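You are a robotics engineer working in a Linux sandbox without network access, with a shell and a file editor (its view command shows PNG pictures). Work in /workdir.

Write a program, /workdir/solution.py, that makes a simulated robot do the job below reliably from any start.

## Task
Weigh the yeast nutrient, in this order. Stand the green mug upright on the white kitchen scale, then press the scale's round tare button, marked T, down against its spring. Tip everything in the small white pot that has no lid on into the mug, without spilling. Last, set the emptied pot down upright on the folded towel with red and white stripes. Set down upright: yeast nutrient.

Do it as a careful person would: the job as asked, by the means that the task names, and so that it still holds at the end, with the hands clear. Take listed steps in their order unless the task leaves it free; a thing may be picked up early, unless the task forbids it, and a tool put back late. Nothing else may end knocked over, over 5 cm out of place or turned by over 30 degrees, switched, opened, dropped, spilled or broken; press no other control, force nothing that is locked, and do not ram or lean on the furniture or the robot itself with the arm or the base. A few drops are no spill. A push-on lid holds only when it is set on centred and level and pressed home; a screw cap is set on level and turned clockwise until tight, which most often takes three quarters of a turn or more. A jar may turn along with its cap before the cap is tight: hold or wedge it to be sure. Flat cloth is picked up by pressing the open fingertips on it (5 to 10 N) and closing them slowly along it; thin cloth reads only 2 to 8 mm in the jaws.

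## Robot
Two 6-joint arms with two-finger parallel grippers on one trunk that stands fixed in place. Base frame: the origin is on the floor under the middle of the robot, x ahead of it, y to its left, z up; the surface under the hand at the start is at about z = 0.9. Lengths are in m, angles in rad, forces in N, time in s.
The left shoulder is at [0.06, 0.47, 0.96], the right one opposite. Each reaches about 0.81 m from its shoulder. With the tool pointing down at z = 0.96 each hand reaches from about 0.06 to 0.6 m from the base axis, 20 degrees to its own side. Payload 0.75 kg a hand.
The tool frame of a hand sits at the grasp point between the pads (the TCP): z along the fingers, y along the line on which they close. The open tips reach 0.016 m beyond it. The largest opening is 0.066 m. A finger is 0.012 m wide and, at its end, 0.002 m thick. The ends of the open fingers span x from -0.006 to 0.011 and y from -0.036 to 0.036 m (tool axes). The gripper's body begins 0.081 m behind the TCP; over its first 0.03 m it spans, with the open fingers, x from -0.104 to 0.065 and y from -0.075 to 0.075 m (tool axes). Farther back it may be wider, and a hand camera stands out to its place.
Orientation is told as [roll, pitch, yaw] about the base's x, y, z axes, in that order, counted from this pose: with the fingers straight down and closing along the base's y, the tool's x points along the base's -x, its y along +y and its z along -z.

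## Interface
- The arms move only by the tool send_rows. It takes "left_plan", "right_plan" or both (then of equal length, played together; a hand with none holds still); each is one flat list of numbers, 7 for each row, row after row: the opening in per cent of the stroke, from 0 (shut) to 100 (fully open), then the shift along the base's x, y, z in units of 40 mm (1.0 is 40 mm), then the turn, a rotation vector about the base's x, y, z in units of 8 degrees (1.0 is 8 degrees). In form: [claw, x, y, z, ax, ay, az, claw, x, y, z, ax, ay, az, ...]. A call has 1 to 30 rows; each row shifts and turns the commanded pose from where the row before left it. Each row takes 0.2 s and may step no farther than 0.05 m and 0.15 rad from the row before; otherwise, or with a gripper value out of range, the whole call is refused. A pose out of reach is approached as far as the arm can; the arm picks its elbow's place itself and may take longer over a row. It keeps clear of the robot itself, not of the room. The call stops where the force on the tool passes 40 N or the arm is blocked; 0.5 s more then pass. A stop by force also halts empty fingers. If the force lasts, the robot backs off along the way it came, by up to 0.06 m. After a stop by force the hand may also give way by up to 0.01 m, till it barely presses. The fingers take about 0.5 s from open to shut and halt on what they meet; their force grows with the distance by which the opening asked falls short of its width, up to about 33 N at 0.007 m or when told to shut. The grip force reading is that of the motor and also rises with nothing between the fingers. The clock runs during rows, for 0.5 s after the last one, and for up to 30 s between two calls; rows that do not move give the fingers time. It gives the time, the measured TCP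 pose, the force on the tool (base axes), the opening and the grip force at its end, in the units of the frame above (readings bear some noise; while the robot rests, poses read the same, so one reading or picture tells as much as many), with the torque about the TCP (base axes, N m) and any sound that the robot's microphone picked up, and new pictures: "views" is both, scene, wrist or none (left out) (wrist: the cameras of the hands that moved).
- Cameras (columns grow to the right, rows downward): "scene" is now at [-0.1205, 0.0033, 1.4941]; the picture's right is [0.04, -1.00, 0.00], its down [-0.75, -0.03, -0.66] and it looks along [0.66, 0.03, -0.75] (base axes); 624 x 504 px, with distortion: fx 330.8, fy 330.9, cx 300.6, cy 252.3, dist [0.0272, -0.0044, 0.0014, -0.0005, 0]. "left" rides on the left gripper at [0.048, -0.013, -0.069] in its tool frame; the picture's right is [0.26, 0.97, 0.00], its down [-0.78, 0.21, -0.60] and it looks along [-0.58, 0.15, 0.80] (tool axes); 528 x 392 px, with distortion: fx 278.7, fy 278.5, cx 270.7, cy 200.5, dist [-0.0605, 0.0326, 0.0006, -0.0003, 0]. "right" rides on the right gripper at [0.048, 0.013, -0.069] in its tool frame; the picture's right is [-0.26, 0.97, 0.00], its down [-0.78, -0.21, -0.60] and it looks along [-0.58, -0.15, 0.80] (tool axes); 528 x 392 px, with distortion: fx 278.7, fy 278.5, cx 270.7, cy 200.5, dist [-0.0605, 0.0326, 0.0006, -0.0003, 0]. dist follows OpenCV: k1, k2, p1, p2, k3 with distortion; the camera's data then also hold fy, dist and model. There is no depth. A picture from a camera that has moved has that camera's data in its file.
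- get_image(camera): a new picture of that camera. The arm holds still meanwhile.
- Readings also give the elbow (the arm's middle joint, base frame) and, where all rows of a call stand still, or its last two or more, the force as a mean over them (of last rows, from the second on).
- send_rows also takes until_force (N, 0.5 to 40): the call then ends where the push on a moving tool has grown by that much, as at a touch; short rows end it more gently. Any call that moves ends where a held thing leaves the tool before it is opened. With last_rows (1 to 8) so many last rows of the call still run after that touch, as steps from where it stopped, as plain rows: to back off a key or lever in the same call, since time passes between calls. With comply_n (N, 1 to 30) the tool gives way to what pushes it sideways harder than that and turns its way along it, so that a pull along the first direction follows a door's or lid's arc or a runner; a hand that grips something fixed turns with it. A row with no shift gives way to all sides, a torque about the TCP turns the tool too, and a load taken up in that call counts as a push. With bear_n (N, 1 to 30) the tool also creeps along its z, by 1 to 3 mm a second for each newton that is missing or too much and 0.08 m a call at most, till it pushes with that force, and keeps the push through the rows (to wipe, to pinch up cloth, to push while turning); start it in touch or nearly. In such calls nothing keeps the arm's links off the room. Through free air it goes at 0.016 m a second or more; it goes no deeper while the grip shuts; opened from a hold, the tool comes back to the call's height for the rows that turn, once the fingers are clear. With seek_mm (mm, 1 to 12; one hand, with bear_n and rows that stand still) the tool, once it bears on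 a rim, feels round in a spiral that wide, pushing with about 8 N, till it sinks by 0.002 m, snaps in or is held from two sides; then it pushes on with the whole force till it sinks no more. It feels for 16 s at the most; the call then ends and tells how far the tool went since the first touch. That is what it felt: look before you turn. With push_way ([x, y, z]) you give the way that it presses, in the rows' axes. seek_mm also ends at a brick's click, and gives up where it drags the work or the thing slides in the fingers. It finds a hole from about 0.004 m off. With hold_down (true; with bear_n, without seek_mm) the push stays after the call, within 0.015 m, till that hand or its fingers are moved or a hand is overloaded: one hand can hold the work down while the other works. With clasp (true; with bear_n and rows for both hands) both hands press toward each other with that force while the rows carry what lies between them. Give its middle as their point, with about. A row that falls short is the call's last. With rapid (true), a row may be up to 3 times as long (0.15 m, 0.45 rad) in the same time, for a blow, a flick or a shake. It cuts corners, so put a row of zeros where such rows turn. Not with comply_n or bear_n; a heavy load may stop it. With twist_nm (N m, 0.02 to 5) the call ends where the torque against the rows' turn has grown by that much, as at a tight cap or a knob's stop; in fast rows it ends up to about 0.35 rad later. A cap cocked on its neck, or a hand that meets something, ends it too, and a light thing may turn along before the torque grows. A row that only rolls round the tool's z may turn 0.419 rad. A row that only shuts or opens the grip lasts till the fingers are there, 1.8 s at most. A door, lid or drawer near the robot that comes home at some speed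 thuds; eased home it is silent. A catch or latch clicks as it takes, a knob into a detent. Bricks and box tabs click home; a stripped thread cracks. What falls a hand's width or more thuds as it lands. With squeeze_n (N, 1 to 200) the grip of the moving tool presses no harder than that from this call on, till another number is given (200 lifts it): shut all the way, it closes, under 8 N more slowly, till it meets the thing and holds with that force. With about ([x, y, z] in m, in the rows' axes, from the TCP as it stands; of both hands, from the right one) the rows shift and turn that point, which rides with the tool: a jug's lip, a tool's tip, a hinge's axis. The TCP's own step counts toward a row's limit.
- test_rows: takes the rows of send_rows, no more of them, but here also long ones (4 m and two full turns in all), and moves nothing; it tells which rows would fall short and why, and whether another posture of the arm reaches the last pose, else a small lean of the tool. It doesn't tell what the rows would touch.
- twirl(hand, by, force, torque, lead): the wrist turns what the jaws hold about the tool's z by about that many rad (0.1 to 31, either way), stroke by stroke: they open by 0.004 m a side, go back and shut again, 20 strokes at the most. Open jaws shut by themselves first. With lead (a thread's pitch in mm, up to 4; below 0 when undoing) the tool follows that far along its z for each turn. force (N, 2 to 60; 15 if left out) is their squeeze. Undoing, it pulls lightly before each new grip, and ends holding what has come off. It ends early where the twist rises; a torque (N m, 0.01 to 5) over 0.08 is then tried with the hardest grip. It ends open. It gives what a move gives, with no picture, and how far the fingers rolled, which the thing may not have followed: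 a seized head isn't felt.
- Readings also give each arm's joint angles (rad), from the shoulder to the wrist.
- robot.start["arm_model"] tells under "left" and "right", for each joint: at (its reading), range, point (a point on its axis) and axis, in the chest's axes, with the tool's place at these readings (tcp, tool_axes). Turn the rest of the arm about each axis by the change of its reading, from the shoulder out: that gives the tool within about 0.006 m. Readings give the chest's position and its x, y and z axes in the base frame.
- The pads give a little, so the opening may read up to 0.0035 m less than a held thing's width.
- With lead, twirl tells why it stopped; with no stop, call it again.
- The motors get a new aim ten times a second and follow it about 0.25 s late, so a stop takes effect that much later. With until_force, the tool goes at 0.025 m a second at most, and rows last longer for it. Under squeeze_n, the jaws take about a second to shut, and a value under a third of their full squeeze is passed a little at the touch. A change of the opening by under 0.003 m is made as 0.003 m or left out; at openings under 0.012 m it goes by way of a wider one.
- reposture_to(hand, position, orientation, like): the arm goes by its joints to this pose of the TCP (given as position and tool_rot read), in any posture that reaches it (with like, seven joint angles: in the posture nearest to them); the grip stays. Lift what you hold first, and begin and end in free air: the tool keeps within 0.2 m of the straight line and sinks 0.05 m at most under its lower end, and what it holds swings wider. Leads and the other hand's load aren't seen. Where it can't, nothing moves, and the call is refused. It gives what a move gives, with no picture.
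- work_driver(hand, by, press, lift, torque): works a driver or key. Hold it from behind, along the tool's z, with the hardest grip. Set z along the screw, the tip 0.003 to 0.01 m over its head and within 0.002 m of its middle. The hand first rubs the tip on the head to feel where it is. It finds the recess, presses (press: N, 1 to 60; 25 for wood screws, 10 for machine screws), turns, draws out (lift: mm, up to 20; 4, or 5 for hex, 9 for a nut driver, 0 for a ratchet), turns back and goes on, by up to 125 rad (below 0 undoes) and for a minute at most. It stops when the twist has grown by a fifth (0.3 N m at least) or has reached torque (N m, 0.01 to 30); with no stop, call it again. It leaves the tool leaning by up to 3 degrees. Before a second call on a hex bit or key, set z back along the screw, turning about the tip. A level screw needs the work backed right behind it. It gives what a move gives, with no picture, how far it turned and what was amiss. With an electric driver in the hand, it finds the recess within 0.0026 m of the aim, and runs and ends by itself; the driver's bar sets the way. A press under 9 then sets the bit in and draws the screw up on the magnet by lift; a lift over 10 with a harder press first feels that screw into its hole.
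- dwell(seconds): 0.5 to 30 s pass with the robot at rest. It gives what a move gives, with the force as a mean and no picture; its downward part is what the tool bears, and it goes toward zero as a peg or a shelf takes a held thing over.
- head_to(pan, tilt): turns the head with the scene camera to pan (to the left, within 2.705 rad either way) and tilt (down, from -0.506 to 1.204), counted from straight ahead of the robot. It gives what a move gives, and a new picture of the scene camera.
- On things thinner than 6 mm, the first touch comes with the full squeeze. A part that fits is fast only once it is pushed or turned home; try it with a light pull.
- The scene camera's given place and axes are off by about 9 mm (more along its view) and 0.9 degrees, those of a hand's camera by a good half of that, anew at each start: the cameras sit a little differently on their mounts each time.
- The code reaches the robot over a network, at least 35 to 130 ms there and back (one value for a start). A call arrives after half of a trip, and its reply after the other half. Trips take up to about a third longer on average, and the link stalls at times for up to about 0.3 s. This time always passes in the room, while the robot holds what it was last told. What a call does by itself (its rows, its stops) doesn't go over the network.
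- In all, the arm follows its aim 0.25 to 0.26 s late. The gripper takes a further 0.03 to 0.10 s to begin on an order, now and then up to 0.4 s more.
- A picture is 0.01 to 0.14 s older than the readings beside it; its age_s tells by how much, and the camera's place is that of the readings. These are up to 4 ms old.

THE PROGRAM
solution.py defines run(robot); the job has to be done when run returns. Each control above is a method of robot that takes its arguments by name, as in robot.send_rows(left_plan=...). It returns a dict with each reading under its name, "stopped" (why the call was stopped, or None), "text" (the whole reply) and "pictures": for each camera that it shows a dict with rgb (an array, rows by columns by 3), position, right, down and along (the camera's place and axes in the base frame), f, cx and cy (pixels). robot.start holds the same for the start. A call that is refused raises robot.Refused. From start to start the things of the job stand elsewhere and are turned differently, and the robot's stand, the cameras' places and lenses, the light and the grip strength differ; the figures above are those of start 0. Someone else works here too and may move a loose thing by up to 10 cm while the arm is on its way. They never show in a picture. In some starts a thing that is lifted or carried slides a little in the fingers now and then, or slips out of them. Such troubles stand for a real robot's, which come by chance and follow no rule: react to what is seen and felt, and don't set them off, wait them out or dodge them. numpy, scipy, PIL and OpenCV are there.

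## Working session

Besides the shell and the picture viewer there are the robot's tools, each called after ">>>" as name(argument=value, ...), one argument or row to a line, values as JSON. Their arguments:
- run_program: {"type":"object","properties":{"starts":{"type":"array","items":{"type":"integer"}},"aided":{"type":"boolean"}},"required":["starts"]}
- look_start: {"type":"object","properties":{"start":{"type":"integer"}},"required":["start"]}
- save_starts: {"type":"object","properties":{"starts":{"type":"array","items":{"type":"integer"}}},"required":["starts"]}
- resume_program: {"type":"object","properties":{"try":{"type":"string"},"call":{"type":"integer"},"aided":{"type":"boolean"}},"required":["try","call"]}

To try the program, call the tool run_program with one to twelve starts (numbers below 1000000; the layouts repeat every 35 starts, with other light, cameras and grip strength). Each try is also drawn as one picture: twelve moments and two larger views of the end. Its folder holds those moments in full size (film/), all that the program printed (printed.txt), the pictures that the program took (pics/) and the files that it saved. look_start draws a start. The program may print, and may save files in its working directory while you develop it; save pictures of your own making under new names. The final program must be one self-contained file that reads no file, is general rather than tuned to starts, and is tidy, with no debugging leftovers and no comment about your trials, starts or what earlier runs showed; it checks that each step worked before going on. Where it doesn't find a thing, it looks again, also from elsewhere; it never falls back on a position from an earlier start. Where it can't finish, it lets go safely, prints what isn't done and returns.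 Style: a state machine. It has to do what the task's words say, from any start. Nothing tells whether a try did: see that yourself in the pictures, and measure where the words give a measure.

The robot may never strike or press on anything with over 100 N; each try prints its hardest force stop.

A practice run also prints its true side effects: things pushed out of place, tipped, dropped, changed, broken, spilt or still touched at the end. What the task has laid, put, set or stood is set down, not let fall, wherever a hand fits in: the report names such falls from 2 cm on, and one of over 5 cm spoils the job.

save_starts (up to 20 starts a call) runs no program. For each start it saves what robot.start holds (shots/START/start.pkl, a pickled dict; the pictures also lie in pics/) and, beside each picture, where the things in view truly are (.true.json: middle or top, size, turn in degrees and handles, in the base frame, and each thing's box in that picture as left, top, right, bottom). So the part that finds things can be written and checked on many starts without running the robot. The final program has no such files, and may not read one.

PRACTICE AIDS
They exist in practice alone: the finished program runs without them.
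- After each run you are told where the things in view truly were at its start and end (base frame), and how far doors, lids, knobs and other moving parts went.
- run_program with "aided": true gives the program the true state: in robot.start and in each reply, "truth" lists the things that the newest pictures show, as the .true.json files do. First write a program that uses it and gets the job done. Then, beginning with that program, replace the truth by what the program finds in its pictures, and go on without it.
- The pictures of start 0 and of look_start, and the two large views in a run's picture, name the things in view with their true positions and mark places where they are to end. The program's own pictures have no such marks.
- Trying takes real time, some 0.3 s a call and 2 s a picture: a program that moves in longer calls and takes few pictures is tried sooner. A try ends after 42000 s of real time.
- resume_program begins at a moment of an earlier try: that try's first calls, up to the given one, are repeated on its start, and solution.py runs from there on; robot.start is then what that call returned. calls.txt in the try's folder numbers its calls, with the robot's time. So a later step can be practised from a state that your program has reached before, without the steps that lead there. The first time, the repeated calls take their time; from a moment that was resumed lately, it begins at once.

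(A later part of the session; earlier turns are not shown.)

View /workdir/dev/sheet0.png

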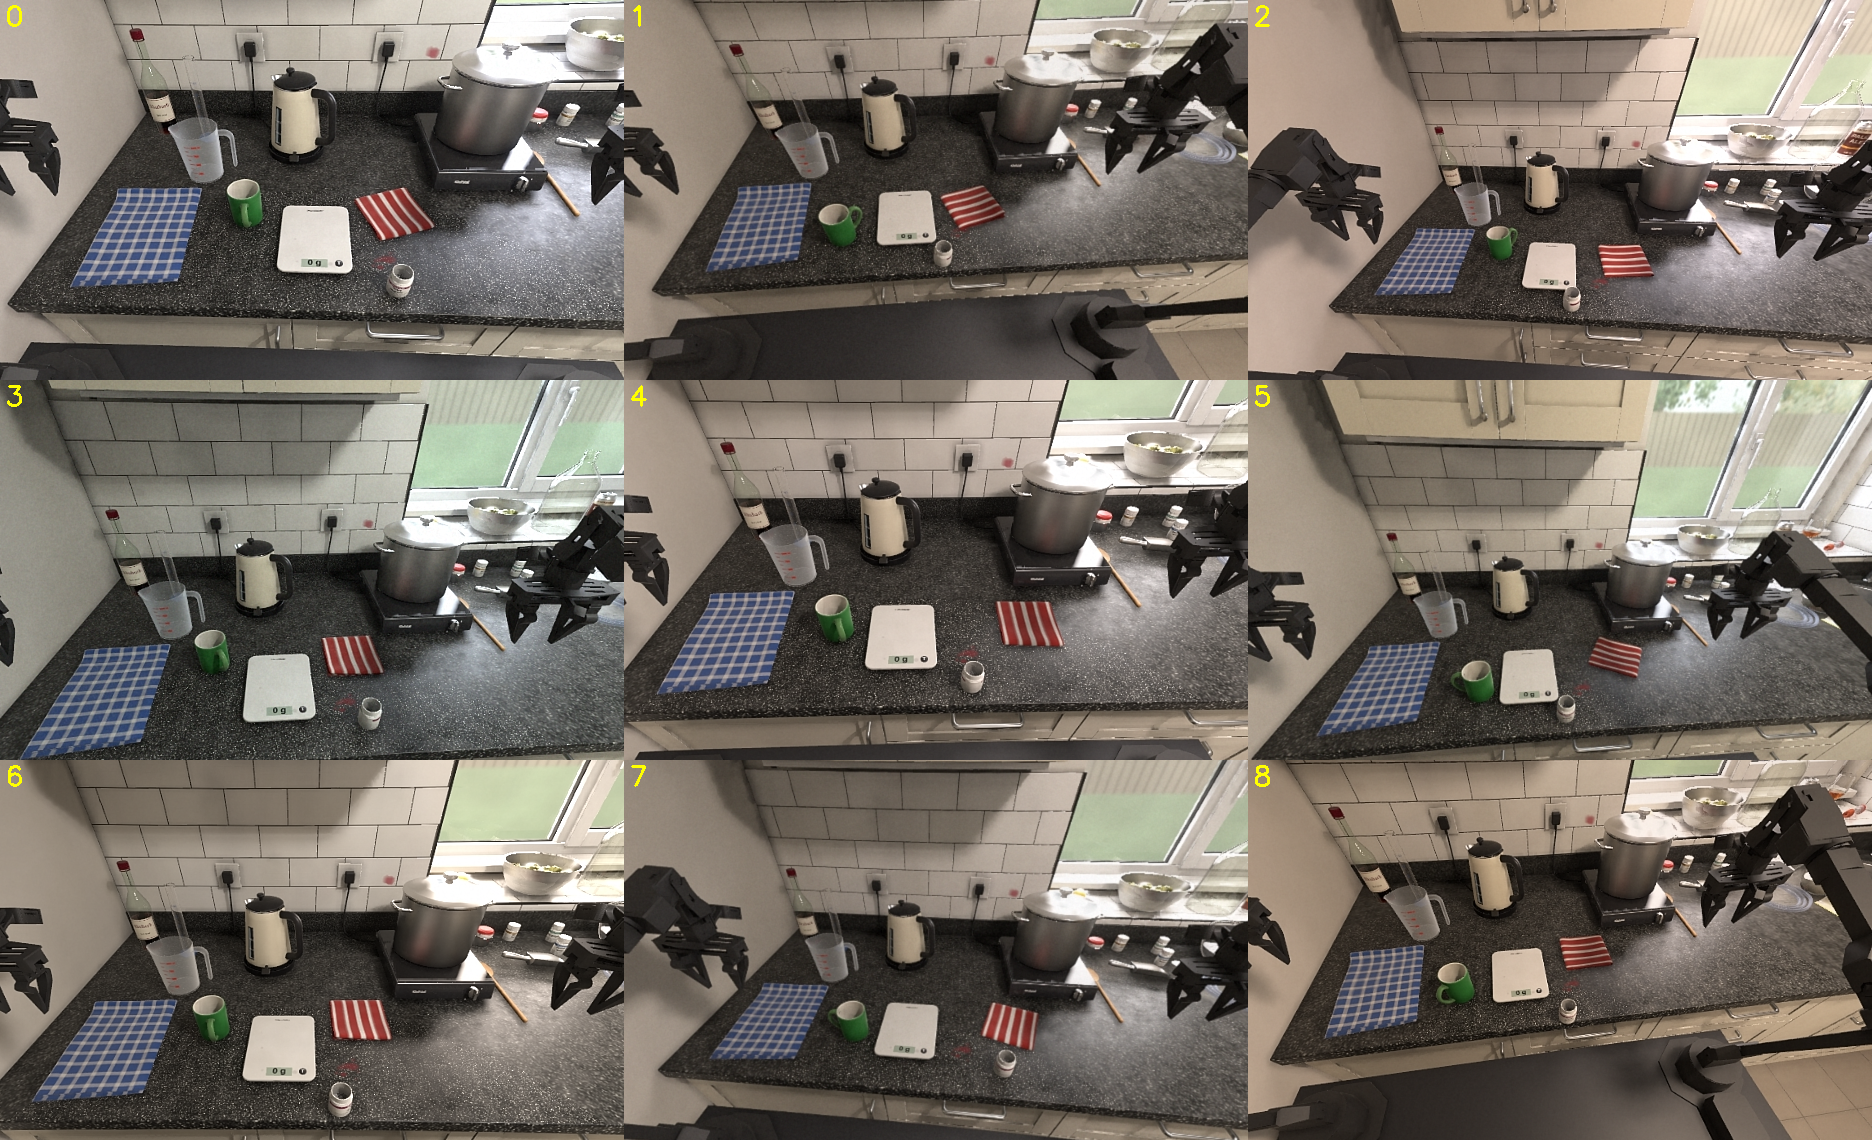

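```bash
cd /workdir; cat > dev/zoom.py <<'E'
import pickle,sys,cv2,numpy as np,json
rows=[]
for i in [0,4,6,12,13,20]:
    d=pickle.load(open(f'shots/{i}/start.pkl','rb'))
    im=d['pictures']['scene']['rgb']
    t={x['name']:x for x in json.load(open(f'shots/{i}/pics/000_scene.true.json'))['things']}
    r=[]
    for n in ['mug','yeast nutrient pot','kitchen scale tare button','folded tea towel']:
        b=t[n]['box'];cx,cy=(b[0]+b[2])//2,(b[1]+b[3])//2
        h=40 if n!='yeast nutrient pot' else 24
        c=cv2.getRectSubPix(im,(2*h,2*h),(cx,cy))
        r.append(cv2.resize(c,(300,300),interpolation=cv2.INTER_CUBIC))
    rows.append(np.vstack(r))
cv2.imwrite('dev/z.png',np.hstack(rows)[:,:,::-1])
for i in range(40):
    d=pickle.load(open(f'shots/{i}/start.pkl','rb'))
    p=d['pictures']
    print(i,p['scene']['f'],p['scene']['position'],p['scene']['rgb'].shape,p['left']['f'],p['right']['f'],p['left']['rgb'].shape,p['left']['position']-np.array(d['left_position']),p['left']['along'])
E
python3 dev/zoom.py
```

```text
0 330.8 [-0.1205  0.0033  1.4941] (504, 624, 3) 278.7 278.7 (392, 528, 3) [-0.0476 -0.0133  0.0699] [ 0.5707  0.1539 -0.8066]
1 253.8 [-0.1256 -0.0054  1.4876] (504, 624, 3) 278.7 278.7 (392, 528, 3) [-0.0465 -0.013   0.0689] [ 0.5725  0.1505 -0.806 ]
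2 241.5 [-0.1145  0.0061  1.504 ] (504, 624, 3) 278.7 278.7 (392, 528, 3) [-0.0476 -0.0127  0.0704] [ 0.5698  0.1569 -0.8067]
3 299.7 [-0.1111 -0.0073  1.511 ] (504, 624, 3) 278.7 278.7 (392, 528, 3) [-0.0473 -0.0131  0.07  ] [ 0.5709  0.1519 -0.8068]
4 312.5 [-0.1188 -0.002   1.4966] (504, 624, 3) 278.7 278.7 (392, 528, 3) [-0.0469 -0.0121  0.0701] [ 0.5714  0.1534 -0.8062]
5 243.3 [-0.1109 -0.0087  1.5116] (504, 624, 3) 278.7 278.7 (392, 528, 3) [-0.0477 -0.0127  0.0704] [ 0.5719  0.1537 -0.8058]
6 312.5 [-1.1420e-01 -8.0000e-04  1.5042e+00] (504, 624, 3) 278.7 278.7 (392, 528, 3) [-0.048  -0.0127  0.0702] [ 0.5735  0.1528 -0.8048]
7 261.6 [-0.1146  0.008   1.5041] (504, 624, 3) 278.7 278.7 (392, 528, 3) [-0.0467 -0.0127  0.0702] [ 0.5709  0.1543 -0.8064]
8 239.8 [-0.1292 -0.0126  1.4844] (504, 624, 3) 278.7 278.7 (392, 528, 3) [-0.0478 -0.0131  0.0701] [ 0.5716  0.1514 -0.8064]
9 243.5 [-0.1158 -0.0054  1.5017] (504, 624, 3) 278.7 278.7 (392, 528, 3) [-0.0474 -0.012   0.0699] [ 0.5729  0.151  -0.8056]
10 313.5 [-0.1168  0.0156  1.502 ] (504, 624, 3) 278.7 278.7 (392, 528, 3) [-0.0474 -0.0122  0.07  ] [ 0.5716  0.1533 -0.8061]
11 235.8 [-1.0580e-01 -4.0000e-04  1.5242e+00] (504, 624, 3) 278.7 278.7 (392, 528, 3) [-0.0481 -0.0126  0.07  ] [ 0.5712  0.1528 -0.8065]
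12 265.7 [-0.1174  0.0022  1.4987] (504, 624, 3) 278.7 278.7 (392, 528, 3) [-0.0471 -0.0126  0.07  ] [ 0.5695  0.1497 -0.8083]
13 282.3 [-0.1155 -0.0196  1.5057] (504, 624, 3) 278.7 278.7 (392, 528, 3) [-0.0467 -0.0131  0.07  ] [ 0.5712  0.1548 -0.8061]
14 243.2 [-1.2810e-01  6.0000e-04  1.4845e+00] (504, 624, 3) 278.7 278.7 (392, 528, 3) [-0.0465 -0.0123  0.0706] [ 0.5699  0.152  -0.8076]
15 236.9 [-0.1256  0.0062  1.4877] (504, 624, 3) 278.7 278.7 (392, 528, 3) [-0.0469 -0.0121  0.0699] [ 0.5704  0.1513 -0.8073]
16 272.5 [-1.1260e-01 -4.0000e-04  1.5072e+00] (504, 624, 3) 278.7 278.7 (392, 528, 3) [-0.0467 -0.0122  0.0703] [ 0.5699  0.1527 -0.8074]
17 281.5 [-0.1212 -0.0056  1.4934] (504, 624, 3) 278.7 278.7 (392, 528, 3) [-0.048  -0.013   0.0698] [ 0.5702  0.1521 -0.8073]
18 299.0 [-0.1116  0.0107  1.5105] (504, 624, 3) 278.7 278.7 (392, 528, 3) [-0.0471 -0.0125  0.0703] [ 0.572   0.1554 -0.8054]
19 295.4 [-0.1112 -0.0078  1.511 ] (504, 624, 3) 278.7 278.7 (392, 528, 3) [-0.0472 -0.0123  0.0699] [ 0.5712  0.1548 -0.8061]
20 253.0 [-0.1208 -0.0133  1.4952] (504, 624, 3) 278.7 278.7 (392, 528, 3) [-0.0476 -0.0133  0.0698] [ 0.5717  0.1535 -0.806 ]
21 289.9 [-0.1085 -0.0061  1.5171] (504, 624, 3) 278.7 278.7 (392, 528, 3) [-0.0474 -0.0123  0.0703] [ 0.5735  0.1532 -0.8048]
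22 294.1 [-0.1221 -0.0064  1.4921] (504, 624, 3) 278.7 278.7 (392, 528, 3) [-0.047  -0.0122  0.0704] [ 0.5721  0.1515 -0.8061]
23 308.5 [-0.1099 -0.0052  1.5135] (504, 624, 3) 278.7 278.7 (392, 528, 3) [-0.0475 -0.0123  0.07  ] [ 0.5699  0.1512 -0.8077]
24 305.5 [-1.1680e-01  4.0000e-04  1.4997e+00] (504, 624, 3) 278.7 278.7 (392, 528, 3) [-0.0468 -0.0128  0.0703] [ 0.5706  0.1537 -0.8067]
25 261.4 [-0.1171  0.0018  1.4992] (504, 624, 3) 278.7 278.7 (392, 528, 3) [-0.0469 -0.0131  0.0701] [ 0.5722  0.155  -0.8053]
26 272.0 [-0.1104  0.0022  1.5121] (504, 624, 3) 278.7 278.7 (392, 528, 3) [-0.0477 -0.013   0.0701] [ 0.5717  0.1527 -0.8061]
27 259.8 [-0.1198 -0.0062  1.4953] (504, 624, 3) 278.7 278.7 (392, 528, 3) [-0.0468 -0.0125  0.0702] [ 0.5712  0.1527 -0.8064]
28 293.7 [-0.1126 -0.0027  1.5074] (504, 624, 3) 278.7 278.7 (392, 528, 3) [-0.0476 -0.0121  0.0701] [ 0.5713  0.1529 -0.8064]
29 248.4 [-0.1289  0.0156  1.4853] (504, 624, 3) 278.7 278.7 (392, 528, 3) [-0.0478 -0.0128  0.0702] [ 0.5728  0.1549 -0.805 ]
30 282.9 [-0.1164 -0.007   1.5008] (504, 624, 3) 278.7 278.7 (392, 528, 3) [-0.0468 -0.0129  0.0704] [ 0.57    0.1531 -0.8072]
31 271.6 [-0.1228 -0.0094  1.4917] (504, 624, 3) 278.7 278.7 (392, 528, 3) [-0.0466 -0.0122  0.0702] [ 0.5733  0.151  -0.8053]
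32 282.2 [-0.1116  0.0107  1.5106] (504, 624, 3) 278.7 278.7 (392, 528, 3) [-0.0475 -0.0122  0.0703] [ 0.5718  0.1525 -0.8061]
33 270.4 [-0.1108  0.009   1.512 ] (504, 624, 3) 278.7 278.7 (392, 528, 3) [-0.0479 -0.0132  0.0701] [ 0.5729  0.1562 -0.8046]
34 292.4 [-0.1141  0.0069  1.5049] (504, 624, 3) 278.7 278.7 (392, 528, 3) [-0.0472 -0.0134  0.07  ] [ 0.5717  0.1538 -0.8059]
35 245.5 [-0.1076 -0.013   1.5027] (504, 624, 3) 278.7 278.7 (392, 528, 3) [-0.0467 -0.0128  0.0703] [ 0.5707  0.1542 -0.8066]
36 292.3 [-0.1142 -0.0167  1.5071] (504, 624, 3) 278.7 278.7 (392, 528, 3) [-0.0477 -0.0131  0.0699] [ 0.5719  0.1498 -0.8065]
37 304.4 [-0.1127  0.0055  1.5073] (504, 624, 3) 278.7 278.7 (392, 528, 3) [-0.0474 -0.0128  0.07  ] [ 0.5698  0.1557 -0.8069]
38 313.1 [-0.1116 -0.003   1.5094] (504, 624, 3) 278.7 278.7 (392, 528, 3) [-0.0476 -0.0129  0.0703] [ 0.5717  0.1516 -0.8063]
39 242.0 [-0.1116 -0.0108  1.5106] (504, 624, 3) 278.7 278.7 (392, 528, 3) [-0.0476 -0.0123  0.0701] [ 0.5728  0.1511 -0.8057]
```

View /workdir/dev/z.png

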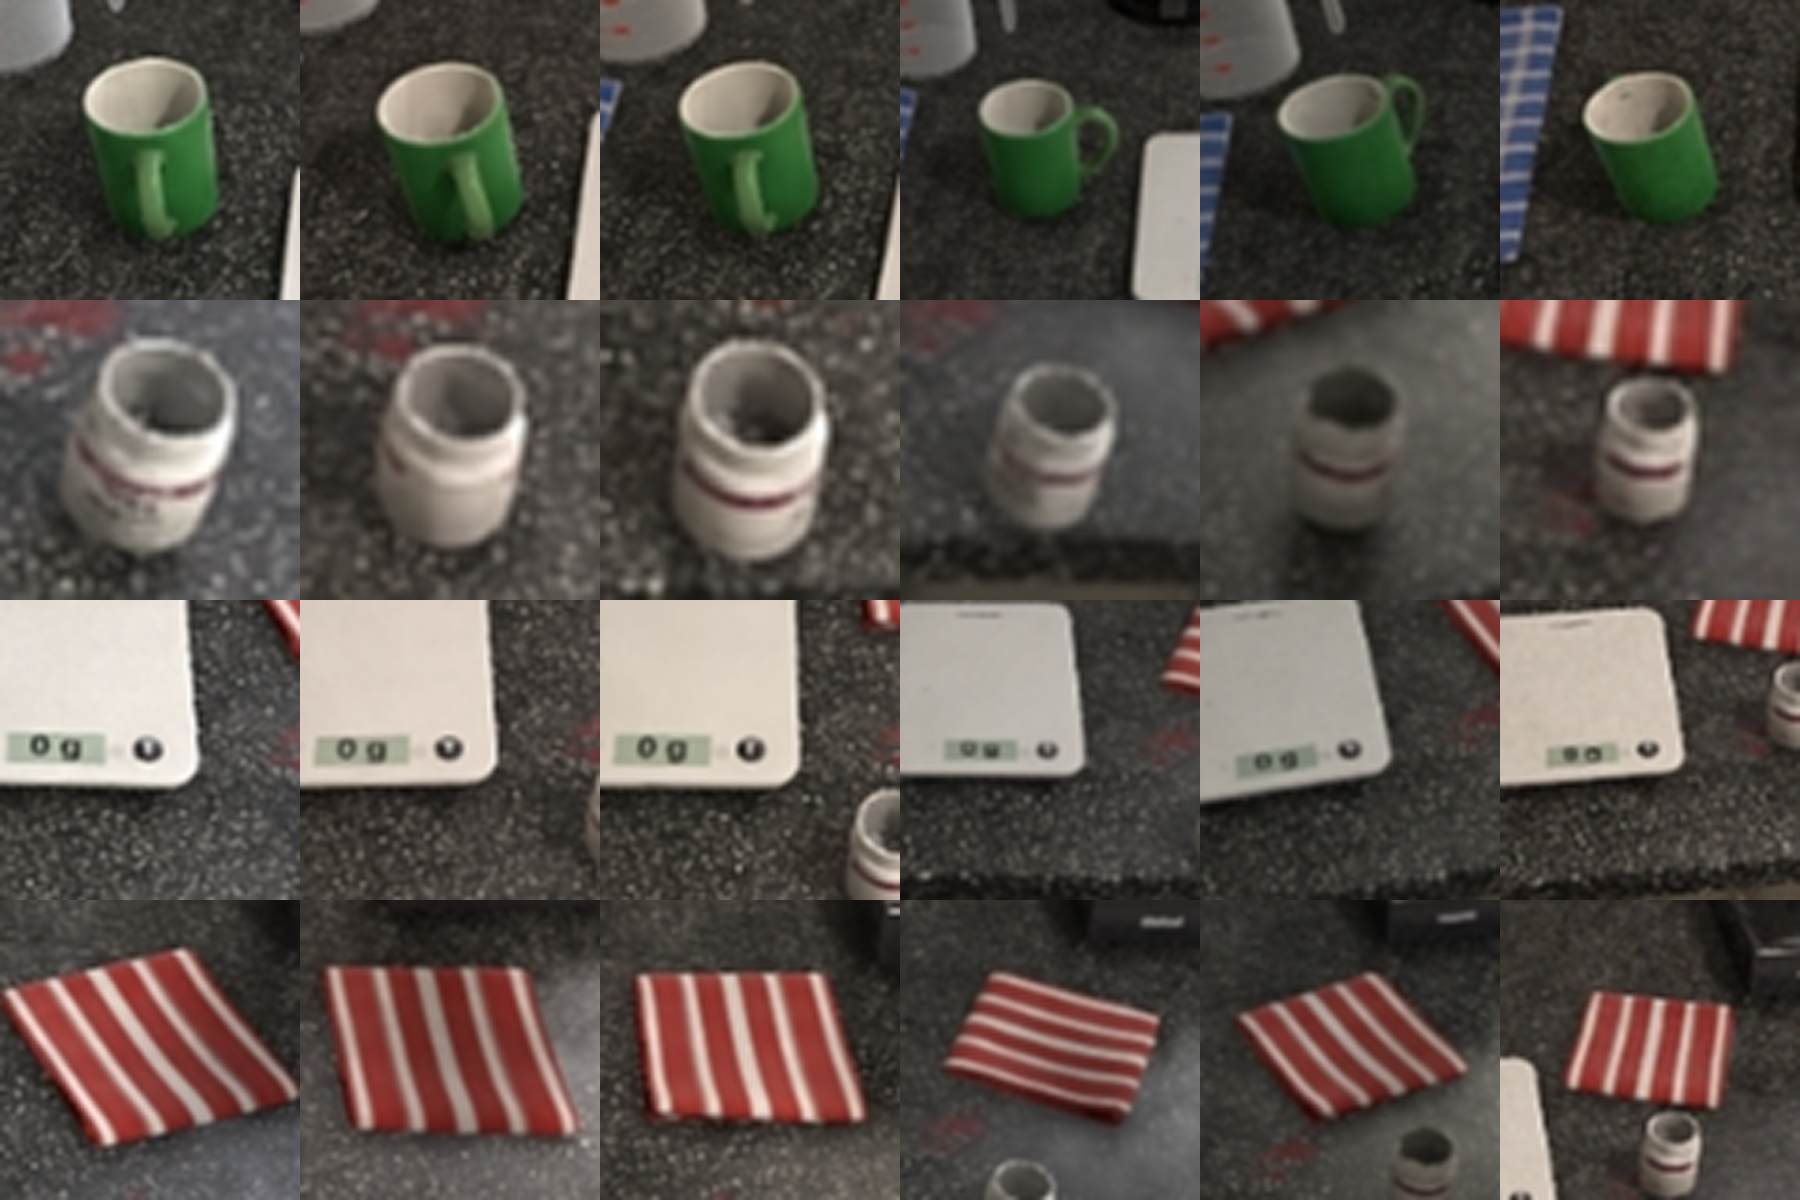

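View /workdir/dev/sheet1.png

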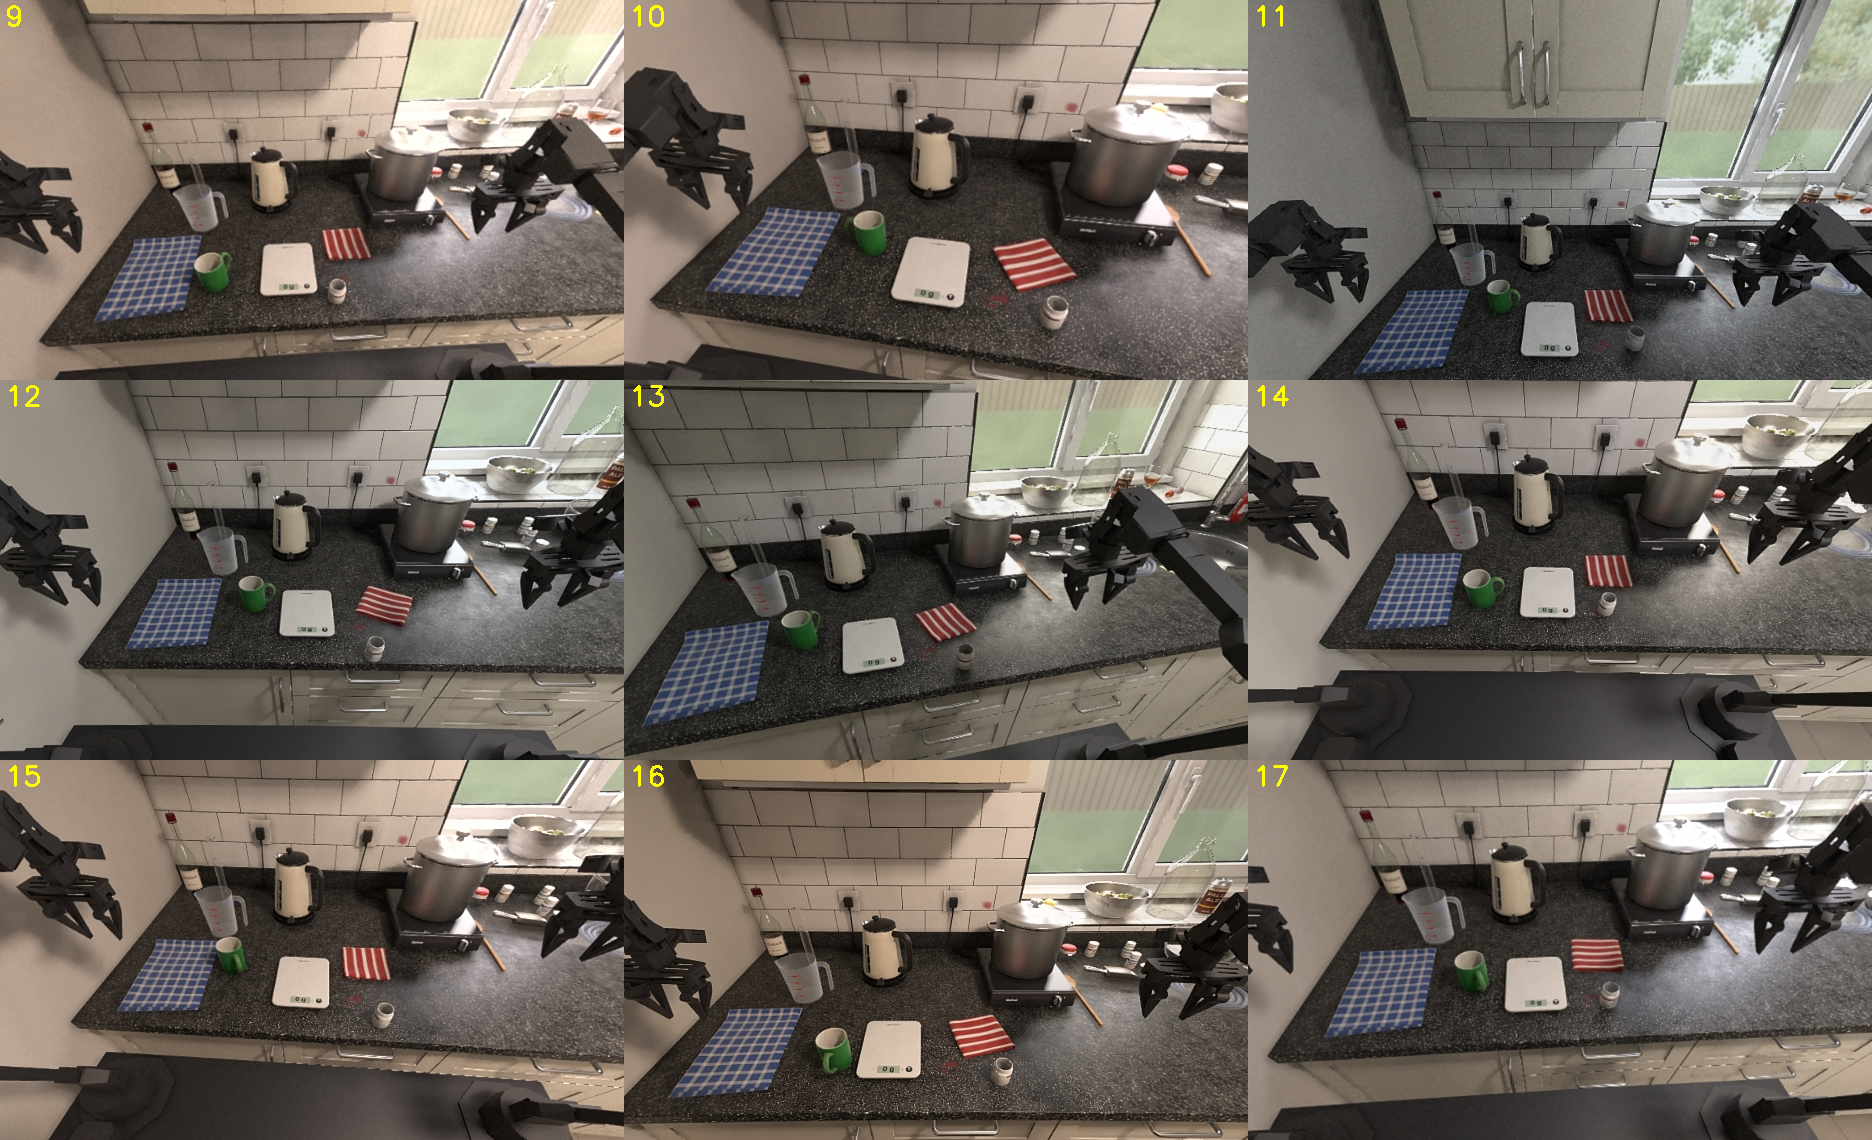

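```bash
cd /workdir; python3 -c "
import json
for i in [7,12]:
  for c in ['scene','left','right']:
    print(i,c,[ (x['name'],x.get('centre'),x.get('size')) for x in json.load(open(f'shots/{i}/pics/000_{c}.true.json'))['things']])
"; python3 -c "import cv2,scipy,numpy;print(cv2.__version__,scipy.__version__,numpy.__version__)"; pip list 2>/dev/null | head -40
```

```text
7 scene [('mug', [0.41, 0.278, 0.947], [0.116, 0.078, 0.095]), ('kitchen scale pan', None, [0.146, 0.14]), ('kitchen scale tare button', [0.344, 0.045, 0.919], None), ('yeast nutrient pot', [0.314, -0.172, 0.93], [0.048, 0.048, 0.06]), ('folded tea towel', [0.485, -0.217, 0.908], [0.158, 0.164, 0.017]), ('tea towel', [0.45, 0.532, 0.903], None), ('induction plate heat dial', [0.619, -0.45, 0.937], None), ('measuring jug', [0.7, 0.415, 0.972], [0.173, 0.12, 0.145])]
7 left [('mug', [0.41, 0.278, 0.947], [0.116, 0.078, 0.095]), ('kitchen scale pan', None, [0.146, 0.14]), ('kitchen scale tare button', [0.344, 0.045, 0.919], None), ('yeast nutrient pot', [0.314, -0.172, 0.93], [0.048, 0.048, 0.06]), ('folded tea towel', [0.485, -0.217, 0.908], [0.158, 0.164, 0.017]), ('tea towel', [0.45, 0.532, 0.903], None), ('induction plate heat dial', [0.619, -0.45, 0.937], None), ('measuring jug', [0.7, 0.415, 0.972], [0.173, 0.12, 0.145])]
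7 right [('mug', [0.41, 0.278, 0.947], [0.116, 0.078, 0.095]), ('kitchen scale pan', None, [0.146, 0.14]), ('kitchen scale tare button', [0.344, 0.045, 0.919], None), ('yeast nutrient pot', [0.314, -0.172, 0.93], [0.048, 0.048, 0.06]), ('folded tea towel', [0.485, -0.217, 0.908], [0.158, 0.164, 0.017]), ('tea towel', [0.45, 0.532, 0.903], None), ('induction plate heat dial', [0.619, -0.45, 0.937], None), ('measuring jug', [0.7, 0.415, 0.972], [0.173, 0.12, 0.145])]
12 scene [('mug', [0.578, 0.162, 0.947], [0.116, 0.078, 0.095]), ('kitchen scale pan', None, [0.146, 0.14]), ('kitchen scale tare button', [0.444, -0.055, 0.919], None), ('yeast nutrient pot', [0.359, -0.189, 0.93], [0.048, 0.048, 0.06]), ('folded tea towel', [0.576, -0.266, 0.908], [0.158, 0.164, 0.017]), ('tea towel', [0.55, 0.432, 0.903], None)]
12 left [('mug', [0.578, 0.162, 0.947], [0.116, 0.078, 0.095]), ('kitchen scale pan', None, [0.146, 0.14]), ('kitchen scale tare button', [0.444, -0.055, 0.919], None), ('yeast nutrient pot', [0.359, -0.189, 0.93], [0.048, 0.048, 0.06]), ('folded tea towel', [0.576, -0.266, 0.908], [0.158, 0.164, 0.017]), ('tea towel', [0.55, 0.432, 0.903], None)]
12 right [('mug', [0.578, 0.162, 0.947], [0.116, 0.078, 0.095]), ('kitchen scale pan', None, [0.146, 0.14]), ('kitchen scale tare button', [0.444, -0.055, 0.919], None), ('yeast nutrient pot', [0.359, -0.189, 0.93], [0.048, 0.048, 0.06]), ('folded tea towel', [0.576, -0.266, 0.908], [0.158, 0.164, 0.017]), ('tea towel', [0.55, 0.432, 0.903], None)]
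4.12.0 1.16.1 2.3.5
```

```bash
cd /workdir; cat > dev/core0.py <<'E'
import numpy as np, cv2, pickle, time
from scipy.spatial.transform import Rotation as Rot
np.set_printoptions(precision=4,suppress=True,linewidth=160)
DOWN=np.diag([-1.,1.,-1.])
def rv(v): return Rot.from_rotvec(np.asarray(v,float)).as_matrix()
def logR(R): return Rot.from_matrix(R).as_rotvec()
def tool_R(rpy): return Rot.from_euler('xyz',rpy).as_matrix()@DOWN
def aim(az,pitch,roll=0.):
    "tool pointing along azimuth az, pitch below horizontal, rolled about own z"
    return rv([0,0,az])@rv([0,-(np.pi/2-pitch),0])@DOWN@rv([0,0,roll])
LOG=[]
def rec(tag,r,**kw):
    d={k:v for k,v in r.items()}
    d['tag']=tag; d.update(kw); LOG.append(d)
def dump(): pickle.dump(LOG,open('log.pkl','wb'))
class Arm:
    def __init__(s,robot,side):
        s.robot=robot;s.side=side;s.r=robot.start
        s.cp=s.p.copy();s.cR=s.R.copy();s.grip=100.
    @property
    def p(s): return np.array(s.r[s.side+'_position'])
    @property
    def R(s): return tool_R(s.r[s.side+'_tool_rot'])
    @property
    def q(s): return np.array(s.r[s.side+'_joint angles'])
    def show(s,tag):
        r=s.r;n=s.side
        print(f"{tag:14s} t={r['time']:.1f} p={s.p} dp={(s.p-s.cp)*1000} dR={np.degrees(logR(s.R@s.cR.T))} F={r[n+'_force']} T={r[n+'_ft_torque']} w={r[n+'_grip_width']} gf={r[n+'_grip_force']} q={s.q} stop={r['stopped']}")
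    def move(s,p=None,R=None,grip=None,step=0.03,turn=0.12,hold=0,tag='move',n=None,**kw):
        p=s.cp if p is None else np.array(p,float); R=s.cR if R is None else R
        if grip is not None: s.grip=grip
        d=p-s.cp;w=logR(R@s.cR.T)
        n=n or max(1,int(np.ceil(max(np.linalg.norm(d)/step,np.linalg.norm(w)/turn))))
        rows=[[s.grip,*(d/n/0.04),*(w/n/np.radians(8))]]*n+[[s.grip,0,0,0,0,0,0]]*hold
        for k in range(0,len(rows),30):
            kk=dict(kw)
            if k+30<len(rows): kk.pop('views',None)
            s.r=s.robot.send_rows(**{s.side+'_plan':[float(x) for r in rows[k:k+30] for x in r]},**kk)
            if s.r['stopped']: break
        s.cp=p.copy();s.cR=R.copy()
        s.show(tag);rec(tag,s.r,side=s.side,cp=s.cp.copy(),cR=s.cR.copy())
        return s.r
E
cat > dev/e1.py <<'E'
def run(robot):
    rec('start',robot.start)
    T={t['name']:t for t in robot.start['truth']} if isinstance(robot.start['truth'],list) else robot.start['truth']
    print(type(robot.start['truth']),list(T))
    L=Arm(robot,'left');R=Arm(robot,'right')
    r=robot.head_to(pan=0,tilt=0.85);rec('head',r);print(r['text'])
    L.move(hold=2,tag='still')
    L.move(hold=2,tag='still')
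    print(L.r['text'])
    S=np.array([0.06,0.47])
    m=np.array([0.489,0.173]);az=np.arctan2(*(m-S)[::-1])
    L.move([*(m-0.05*np.array([np.cos(az),np.sin(az)])),1.12],aim(az,np.radians(60)),tag='overmug',views='both')
    L.move(hold=2,tag='still')
    L.move(hold=2,tag='still')
    L.move(L.cp+[0,0,0.003],tag='up3')
    L.move(L.cp+[0,0,0.003],tag='up3')
    L.move(L.cp+[0,0,0.003],tag='up3')
    L.move(L.cp+[0,0,0.01],tag='up10')
    L.move(L.cp+[0,0,-0.003],tag='dn3')
    L.move(L.cp+[0,0,-0.003],tag='dn3')
    L.move(L.cp+[0,0,-0.003],tag='dn3')
    L.move(L.cp+[0,0,-0.01],tag='dn10')
    for k in range(3): L.move(L.cp+[0.003,0.003,0],tag='lat')
    for k in range(3): L.move(L.cp-[0.003,0.003,0],tag='-lat')
    L.move(R=aim(az,np.radians(60),np.pi/2),tag='roll90',views='both')
    L.move(R=aim(az,np.radians(60),np.pi*0.95),tag='roll170',views='both')
    S=np.array([0.06,-0.47])
    m=np.array([0.344,-0.055]);az=np.arctan2(*(m-S)[::-1])
    R.move([*(m-0.05*np.array([np.cos(az),np.sin(az)])),1.08],aim(az,np.radians(75)),grip=0,tag='overbtn',views='both')
    R.move([*(m-0.01*np.array([np.cos(az),np.sin(az)])),0.99],aim(az,np.radians(75)),grip=0,tag='overbtn2',views='both')
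    print(R.r['text'])
    dump()
E
cat dev/core0.py dev/e1.py > solution.py
```

```text
(no output)
```

>>> run_program(
  starts=[0],
  aided=true,
)

```text
start 0: the program ran to its end; ended at 30 s after 24 calls; force stops 0; side effects: none; picture: runs/003_start0/film.png
truly, at the start (base frame, m): mug middle [0.489, 0.173, 0.947], turned -172.0 degrees; kitchen scale pan top [0.448, 0.0, 0.918], turned -90.0 degrees; kitchen scale tare button middle [0.344, -0.055, 0.919], slid to -0.0 (shut 0.0, open 0.002); yeast nutrient pot middle [0.292, -0.18, 0.93], turned -114.0 degrees; folded tea towel middle [0.531, -0.204, 0.908], turned 109.0 degrees; tea towel middle [0.45, 0.432, 0.903], its own corners [[0.275, 0.534, 0.901], [0.278, 0.529, 0.903], [0.284, 0.531, 0.904], [0.289, 0.531, 0.906]], 26% lying open; induction plate heat dial middle [0.619, -0.55, 0.937], turned to 210.0 degrees (shut 210.0, open 0.0)
truly, at the end (base frame, m): mug middle [0.489, 0.173, 0.947], turned -172.0 degrees; kitchen scale pan top [0.448, 0.0, 0.918], turned -90.0 degrees; kitchen scale tare button middle [0.344, -0.055, 0.919], slid to -0.0 (shut 0.0, open 0.002); yeast nutrient pot middle [0.292, -0.18, 0.93], turned -114.0 degrees; folded tea towel middle [0.531, -0.204, 0.908], turned 109.0 degrees; kitchen scale middle [0.43, 0.0, 0.909], turned -90.0 degrees; narrow top drawer middle [0.46, -0.2, 0.748], slid to 0.0 (shut 0.0, open 0.42); measuring jug middle [0.7, 0.315, 0.972], turned -90.0 degrees; tea towel middle [0.45, 0.432, 0.903], its own corners [[0.275, 0.534, 0.901], [0.278, 0.529, 0.903], [0.284, 0.531, 0.904], [0.289, 0.531, 0.906]], 26% lying open; kettle switch middle [0.728, 0.066, 0.938], turned to 0.0 degrees (shut 0.0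, open 14.0); kettle lid middle [0.838, 0.062, 1.115], turned to -0.0 degrees (shut 0.0, open 82.0); kettle middle [0.823, 0.038, 1.014], turned -120.0 degrees
truly, parts that move: kitchen scale tare button slides from 0 (shut) to 2 (open) mm: -0 at the start, -0 to -0 on the way, -0 at the end; induction plate heat dial turns from 210 (shut) to 0 (open) degrees: 210 at the start, 210 to 210 on the way, 210 at the end; kettle switch turns from 0 (shut) to 14 (open) degrees: 0 at the start, 0 to 0 on the way, 0 at the end; kettle lid turns from 0 (shut) to 82 (open) degrees: -0 at the start, -0 to -0 on the way, -0 at the end; narrow top drawer slides from 0 (shut) to 420 (open) mm: 0 at the start, 0 to 0 on the way, 0 at the end
.0834] F=[-10.3, 5.0, -6.3] T=[0.05, -0.07, 0.06] w=0.0659 gf=0.1 q=[ 0.579  0.056  0.     1.401  0.016  1.168 -0.031] stop=None
-lat           t=18.0 p=[0.4531 0.2069 1.1168] dp=[-0.7904 -0.5605 -3.2   ] dR=[ 0.1011  0.3203 -0.1404] F=[-5.9, 5.9, -4.3] T=[-0.08, -0.02, -0.08] w=0.0659 gf=0.0 q=[ 0.585  0.056  0.     1.401  0.014  1.168 -0.026] stop=None
-lat           t=18.7 p=[0.4508 0.2039 1.1169] dp=[-0.0904 -0.5605 -3.1   ] dR=[ 0.1009  0.3203 -0.0831] F=[-2.3, 2.3, -1.5] T=[-0.08, 0.04, -0.06] w=0.0659 gf=0.1 q=[ 0.595  0.056  0.     1.401  0.009  1.168 -0.014] stop=None
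-lat           t=19.5 p=[0.4489 0.2012 1.1166] dp=[ 1.0096 -0.2605 -3.4   ] dR=[ 0.1011  0.3203 -0.1404] F=[4.8, -1.1, 7.0] T=[0.15, 0.34, -0.06] w=0.0659 gf=0.2 q=[ 0.604  0.054  0.     1.403  0.003  1.166 -0.005] stop=None
roll90         t=22.9 p=[0.446  0.2015 1.1156] dp=[-1.8904  0.0395 -4.4   ] dR=[-0.1438  1.6044  0.0084] F=[-12.6, 8.3, -10.5] T=[-0.29, -0.22, 0.02] w=0.0659 gf=0.1 q=[ 0.6    0.056  0.     1.401  0.017  1.183 -1.574] stop=None
roll170        t=25.9 p=[0.447  0.2032 1.1169] dp=[-0.8904  1.7395 -3.1   ] dR=[0.834  1.7299 0.4342] F=[-9.6, 8.3, -7.5] T=[0.02, -0.04, 0.07] w=0.0659 gf=0.0 q=[ 0.602  0.061  0.     1.386  0.002  1.203 -2.979] stop=None
overbtn        t=29.1 p=[ 0.3127 -0.1043  1.0773] dp=[-3.0622 -8.0371 -2.7   ] dR=[-0.4461  0.4429 -0.4671] F=[-8.1, -12.2, -6.2] T=[-0.18, 0.15, -0.04] w=0.0 gf=26.2 q=[0.967 0.122 0.    1.382 0.    1.388 0.003] stop=None
overbtn2       t=30.5 p=[ 0.3374 -0.0662  0.9927] dp=[-0.9524 -2.9474  2.7   ] dR=[ 0.1666  0.0196 -0.2945] F=[1.7, 2.3, 5.7] T=[-0.24, 0.29, -0.04] w=0.0 gf=26.1 q=[0.969 0.284 0.    1.438 0.    1.155 0.003] stop=None
time: 30.5
left_position: [0.4471, 0.2028, 1.1172]
left_tool_rot: [0.089, 0.485, 2.721]
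left_force: [-2.2, 1.6, 0.0]
left_ft_torque: [0.12, 0.11, 0.02]
left_grip_width: 0.0659
left_grip_force: 0.0
left_joint angles: [0.604, 0.063, 0.0, 1.384, 0.002, 1.203, -2.983]
left_elbow: [0.124, 0.4261, 1.2558]
right_position: [0.3374, -0.0662, 0.9927]
right_tool_rot: [0.002, -0.264, 0.965]
right_force: [1.7, 2.3, 5.7]
right_ft_torque: [-0.24, 0.29, -0.04]
right_grip_width: 0.0
right_grip_force: 26.1
right_joint angles: [0.969, 0.284, 0.0, 1.438, 0.0, 1.155, 0.003]
right_elbow: [0.1402, -0.3531, 1.2312]
right joints allow a turn about the tool's z of: [2.967, -2.967]
chest position: [0.0, -0.0001, 0.96]
chest axes: [[1.0, 0.0, 0.0], [0.0, 1.0, 0.0], [0.0, 0.0, 1.0]]
head pan, tilt: [-0.002, 0.852]
```

```bash
cd /workdir; ls runs/003_start0 runs/003_start0/*/; cat runs/003_start0/printed.txt | cut -c1-230 | grep -v '^left_\|^right_\|^chest' | head -40
```

```text
runs/003_start0:
calls.txt
film
film.png
log.pkl
pics
printed.txt
solution.py

runs/003_start0/film/:
00_0s.png
01_1s.png
02_6s.png
03_6s.png
04_12s.png
05_17s.png
06_23s.png
07_26s.png
08_29s.png
09_29s.png
10_30s.png
11_30s.png

runs/003_start0/pics/:
000_left.json
000_left.png
000_right.json
000_right.png
000_scene.json
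000_scene.png
001_scene.json
001_scene.png
004_left.json
004_left.png
004_scene.json
004_scene.png
023_left.json
023_left.png
023_scene.json
023_scene.png
024_left.json
024_left.png
024_scene.json
024_scene.png
025_right.json
025_right.png
025_scene.json
025_scene.png
026_right.json
026_right.png
026_scene.json
026_scene.png
<class 'list'> ['mug', 'kitchen scale pan', 'kitchen scale tare button', 'yeast nutrient pot', 'folded tea towel', 'tea towel', 'induction plate heat dial']
time: 1.1
head pan, tilt: [-0.002, 0.852]
still          t=2.3 p=[0.3003 0.4698 1.1579] dp=[0. 0. 0.] dR=[0. 0. 0.] F=[-1.5, 0.3, -1.7] T=[0.0, -0.29, 0.0] w=0.0659 gf=0.0 q=[ 0.002 -0.337  0.     1.587 -0.002  1.901  0.002] stop=None
still          t=3.5 p=[0.3002 0.4698 1.1579] dp=[-0.1  0.   0. ] dR=[0. 0. 0.] F=[-0.5, 0.0, -1.3] T=[-0.01, -0.29, 0.0] w=0.0659 gf=0.0 q=[ 0.002 -0.337  0.     1.587 -0.002  1.901  0.002] stop=None
time: 3.5
left joints allow a turn about the tool's z of: [2.967, -2.967]
head pan, tilt: [-0.002, 0.852]
overmug        t=6.2 p=[0.4444 0.2051 1.1146] dp=[-3.4904  3.6395 -5.4   ] dR=[0.3096 0.8022 0.2618] F=[-13.3, 8.8, -8.5] T=[0.23, 0.24, 0.07] w=0.0659 gf=0.1 q=[0.604 0.038 0.    1.428 0.002 1.166 0.002] stop=None
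still          t=7.4 p=[0.4451 0.2042 1.1151] dp=[-2.7904  2.7395 -4.9   ] dR=[0.1159 0.5185 0.0894] F=[-11.8, 9.4, -6.8] T=[0.28, 0.25, 0.03] w=0.0659 gf=0.0 q=[0.604 0.038 0.    1.428 0.003 1.161 0.   ] stop=None
still          t=8.6 p=[0.4452 0.2039 1.1155] dp=[-2.6904  2.4395 -4.5   ] dR=[0.0919 0.3959 0.1176] F=[-9.8, 7.8, -5.9] T=[0.25, 0.22, 0.02] w=0.0659 gf=0.0 q=[0.604 0.038 0.    1.426 0.003 1.161 0.   ] stop=None
up3            t=9.4 p=[0.4466 0.2027 1.1177] dp=[-1.2904  1.2395 -5.3   ] dR=[-0.1115  0.1881  0.0887] F=[-13.9, 9.6, -12.2] T=[-0.14, -0.31, 0.05] w=0.0659 gf=0.1 q=[0.604 0.044 0.    1.415 0.003 1.164 0.   ] stop=None
up3            t=10.1 p=[0.4466 0.2025 1.121 ] dp=[-1.2904  1.0395 -5.    ] dR=[-0.0465  0.2825  0.0889] F=[-13.1, 9.6, -10.6] T=[-0.13, -0.3, 0.07] w=0.0659 gf=0.0 q=[ 0.604  0.045  0.     1.4    0.003  1.176 -0.002] stop=None
up3            t=10.9 p=[0.4471 0.2022 1.1247] dp=[-0.7904  0.7395 -4.3   ] dR=[-0.1115  0.1881  0.0887] F=[-13.7, 9.8, -11.8] T=[-0.13, -0.27, 0.05] w=0.0659 gf=0.0 q=[ 0.604  0.049  0.     1.384  0.003  1.189 -0.002] stop=None
up10           t=11.7 p=[0.4469 0.2019 1.134 ] dp=[-0.9904  0.4395 -5.    ] dR=[-0.1113  0.1883 -0.0259] F=[-13.1, 10.0, -11.3] T=[-0.19, -0.26, 0.05] w=0.0659 gf=0.1 q=[0.604 0.054 0.    1.347 0.003 1.22  0.   ] stop=None
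dn3            t=12.4 p=[0.4469 0.2015 1.1344] dp=[-0.9904  0.0395 -1.6   ] dR=[-0.1763  0.0939 -0.0261] F=[-2.9, 2.2, 0.9] T=[0.24, 0.31, 0.04] w=0.0659 gf=0.0 q=[ 0.606  0.054  0.     1.346  0.003  1.22  -0.002] stop=None
dn3            t=13.2 p=[0.448  0.2008 1.1338] dp=[ 0.1096 -0.6605  0.8   ] dR=[-0.2982 -0.1701  0.0022] F=[2.4, -2.6, 8.5] T=[0.26, 0.29, 0.04] w=0.0659 gf=0.1 q=[ 0.606  0.054  0.     1.349  0.003  1.211 -0.002] stop=None
dn3            t=14.0 p=[0.4483 0.2007 1.1301] dp=[ 0.4096 -0.7605  0.1   ] dR=[-0.168   0.0186 -0.0548] F=[6.0, -1.3, 8.8] T=[0.22, 0.34, 0.02] w=0.0659 gf=0.1 q=[ 0.606  0.054  0.     1.361  0.003  1.201 -0.002] stop=None
dn10           t=14.9 p=[0.4482 0.2004 1.1168] dp=[ 0.3096 -1.0605 -3.2   ] dR=[ 0.0275  0.3015 -0.1117] F=[8.5, -4.3, 8.3] T=[0.16, 0.33, 0.0] w=0.0659 gf=0.0 q=[ 0.606  0.054  0.     1.403  0.003  1.168 -0.002] stop=None
lat            t=15.7 p=[0.4497 0.2025 1.1165] dp=[-1.1904 -1.9605 -3.5   ] dR=[ 0.2154  0.3107 -0.0834] F=[-3.2, 1.4, -2.1] T=[-0.03, -0.14, 0.06] w=0.0659 gf=0.1 q=[ 0.6    0.054  0.     1.403  0.005  1.166 -0.009] stop=None
lat            t=16.4 p=[0.452  0.2061 1.1164] dp=[-1.8904 -1.3605 -3.6   ] dR=[ 0.1335  0.3674 -0.0831] F=[-7.5, 4.1, -6.6] T=[-0.1, -0.2, 0.03] w=0.0659 gf=0.0 q=[ 0.588  0.054  0.     1.403  0.01   1.168 -0.021] stop=None
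lat            t=17.2 p=[0.4541 0.2087 1.1167] dp=[-2.7904 -1.7605 -3.3   ] dR=[ 0.1828  0.2636 -0.0834] F=[-10.3, 5.0, -6.3] T=[0.05, -0.07, 0.06] w=0.0659 gf=0.1 q=[ 0.579  0.056  0.     1.401  0.016  1.168 -0.031] stop=None
-lat           t=18.0 p=[0.4531 0.2069 1.1168] dp=[-0.7904 -0.5605 -3.2   ] dR=[ 0.1011  0.3203 -0.1404] F=[-5.9, 5.9, -4.3] T=[-0.08, -0.02, -0.08] w=0.0659 gf=0.0 q=[ 0.585  0.056  0.     1.401  0.014  1.168 -0.026] stop=None
-lat           t=18.7 p=[0.4508 0.2039 1.1169] dp=[-0.0904 -0.5605 -3.1   ] dR=[ 0.1009  0.3203 -0.0831] F=[-2.3, 2.3, -1.5] T=[-0.08, 0.04, -0.06] w=0.0659 gf=0.1 q=[ 0.595  0.056  0.     1.401  0.009  1.168 -0.014] stop=None
-lat           t=19.5 p=[0.4489 0.2012 1.1166] dp=[ 1.0096 -0.2605 -3.4   ] dR=[ 0.1011  0.3203 -0.1404] F=[4.8, -1.1, 7.0] T=[0.15, 0.34, -0.06] w=0.0659 gf=0.2 q=[ 0.604  0.054  0.     1.403  0.003  1.166 -0.005] stop=None
roll90         t=22.9 p=[0.446  0.2015 1.1156] dp=[-1.8904  0.0395 -4.4   ] dR=[-0.1438  1.6044  0.0084] F=[-12.6, 8.3, -10.5] T=[-0.29, -0.22, 0.02] w=0.0659 gf=0.1 q=[ 0.6    0.056  0.     1.401  0.017  1.183 -1.574] stop=None
roll170        t=25.9 p=[0.447  0.2032 1.1169] dp=[-0.8904  1.7395 -3.1   ] dR=[0.834  1.7299 0.4342] F=[-9.6, 8.3, -7.5] T=[0.02, -0.04, 0.07] w=0.0659 gf=0.0 q=[ 0.602  0.061  0.     1.386  0.002  1.203 -2.979] stop=None
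overbtn        t=29.1 p=[ 0.3127 -0.1043  1.0773] dp=[-3.0622 -8.0371 -2.7   ] dR=[-0.4461  0.4429 -0.4671] F=[-8.1, -12.2, -6.2] T=[-0.18, 0.15, -0.04] w=0.0 gf=26.2 q=[0.967 0.122 0.    1.382 0.    1.388 0.003] stop=None
overbtn2       t=30.5 p=[ 0.3374 -0.0662  0.9927] dp=[-0.9524 -2.9474  2.7   ] dR=[ 0.1666  0.0196 -0.2945] F=[1.7, 2.3, 5.7] T=[-0.24, 0.29, -0.04] w=0.0 gf=26.1 q=[0.969 0.284 0.    1.438 0.    1.155 0.003] stop=None
time: 30.5
right joints allow a turn about the tool's z of: [2.967, -2.967]
head pan, tilt: [-0.002, 0.852]
```

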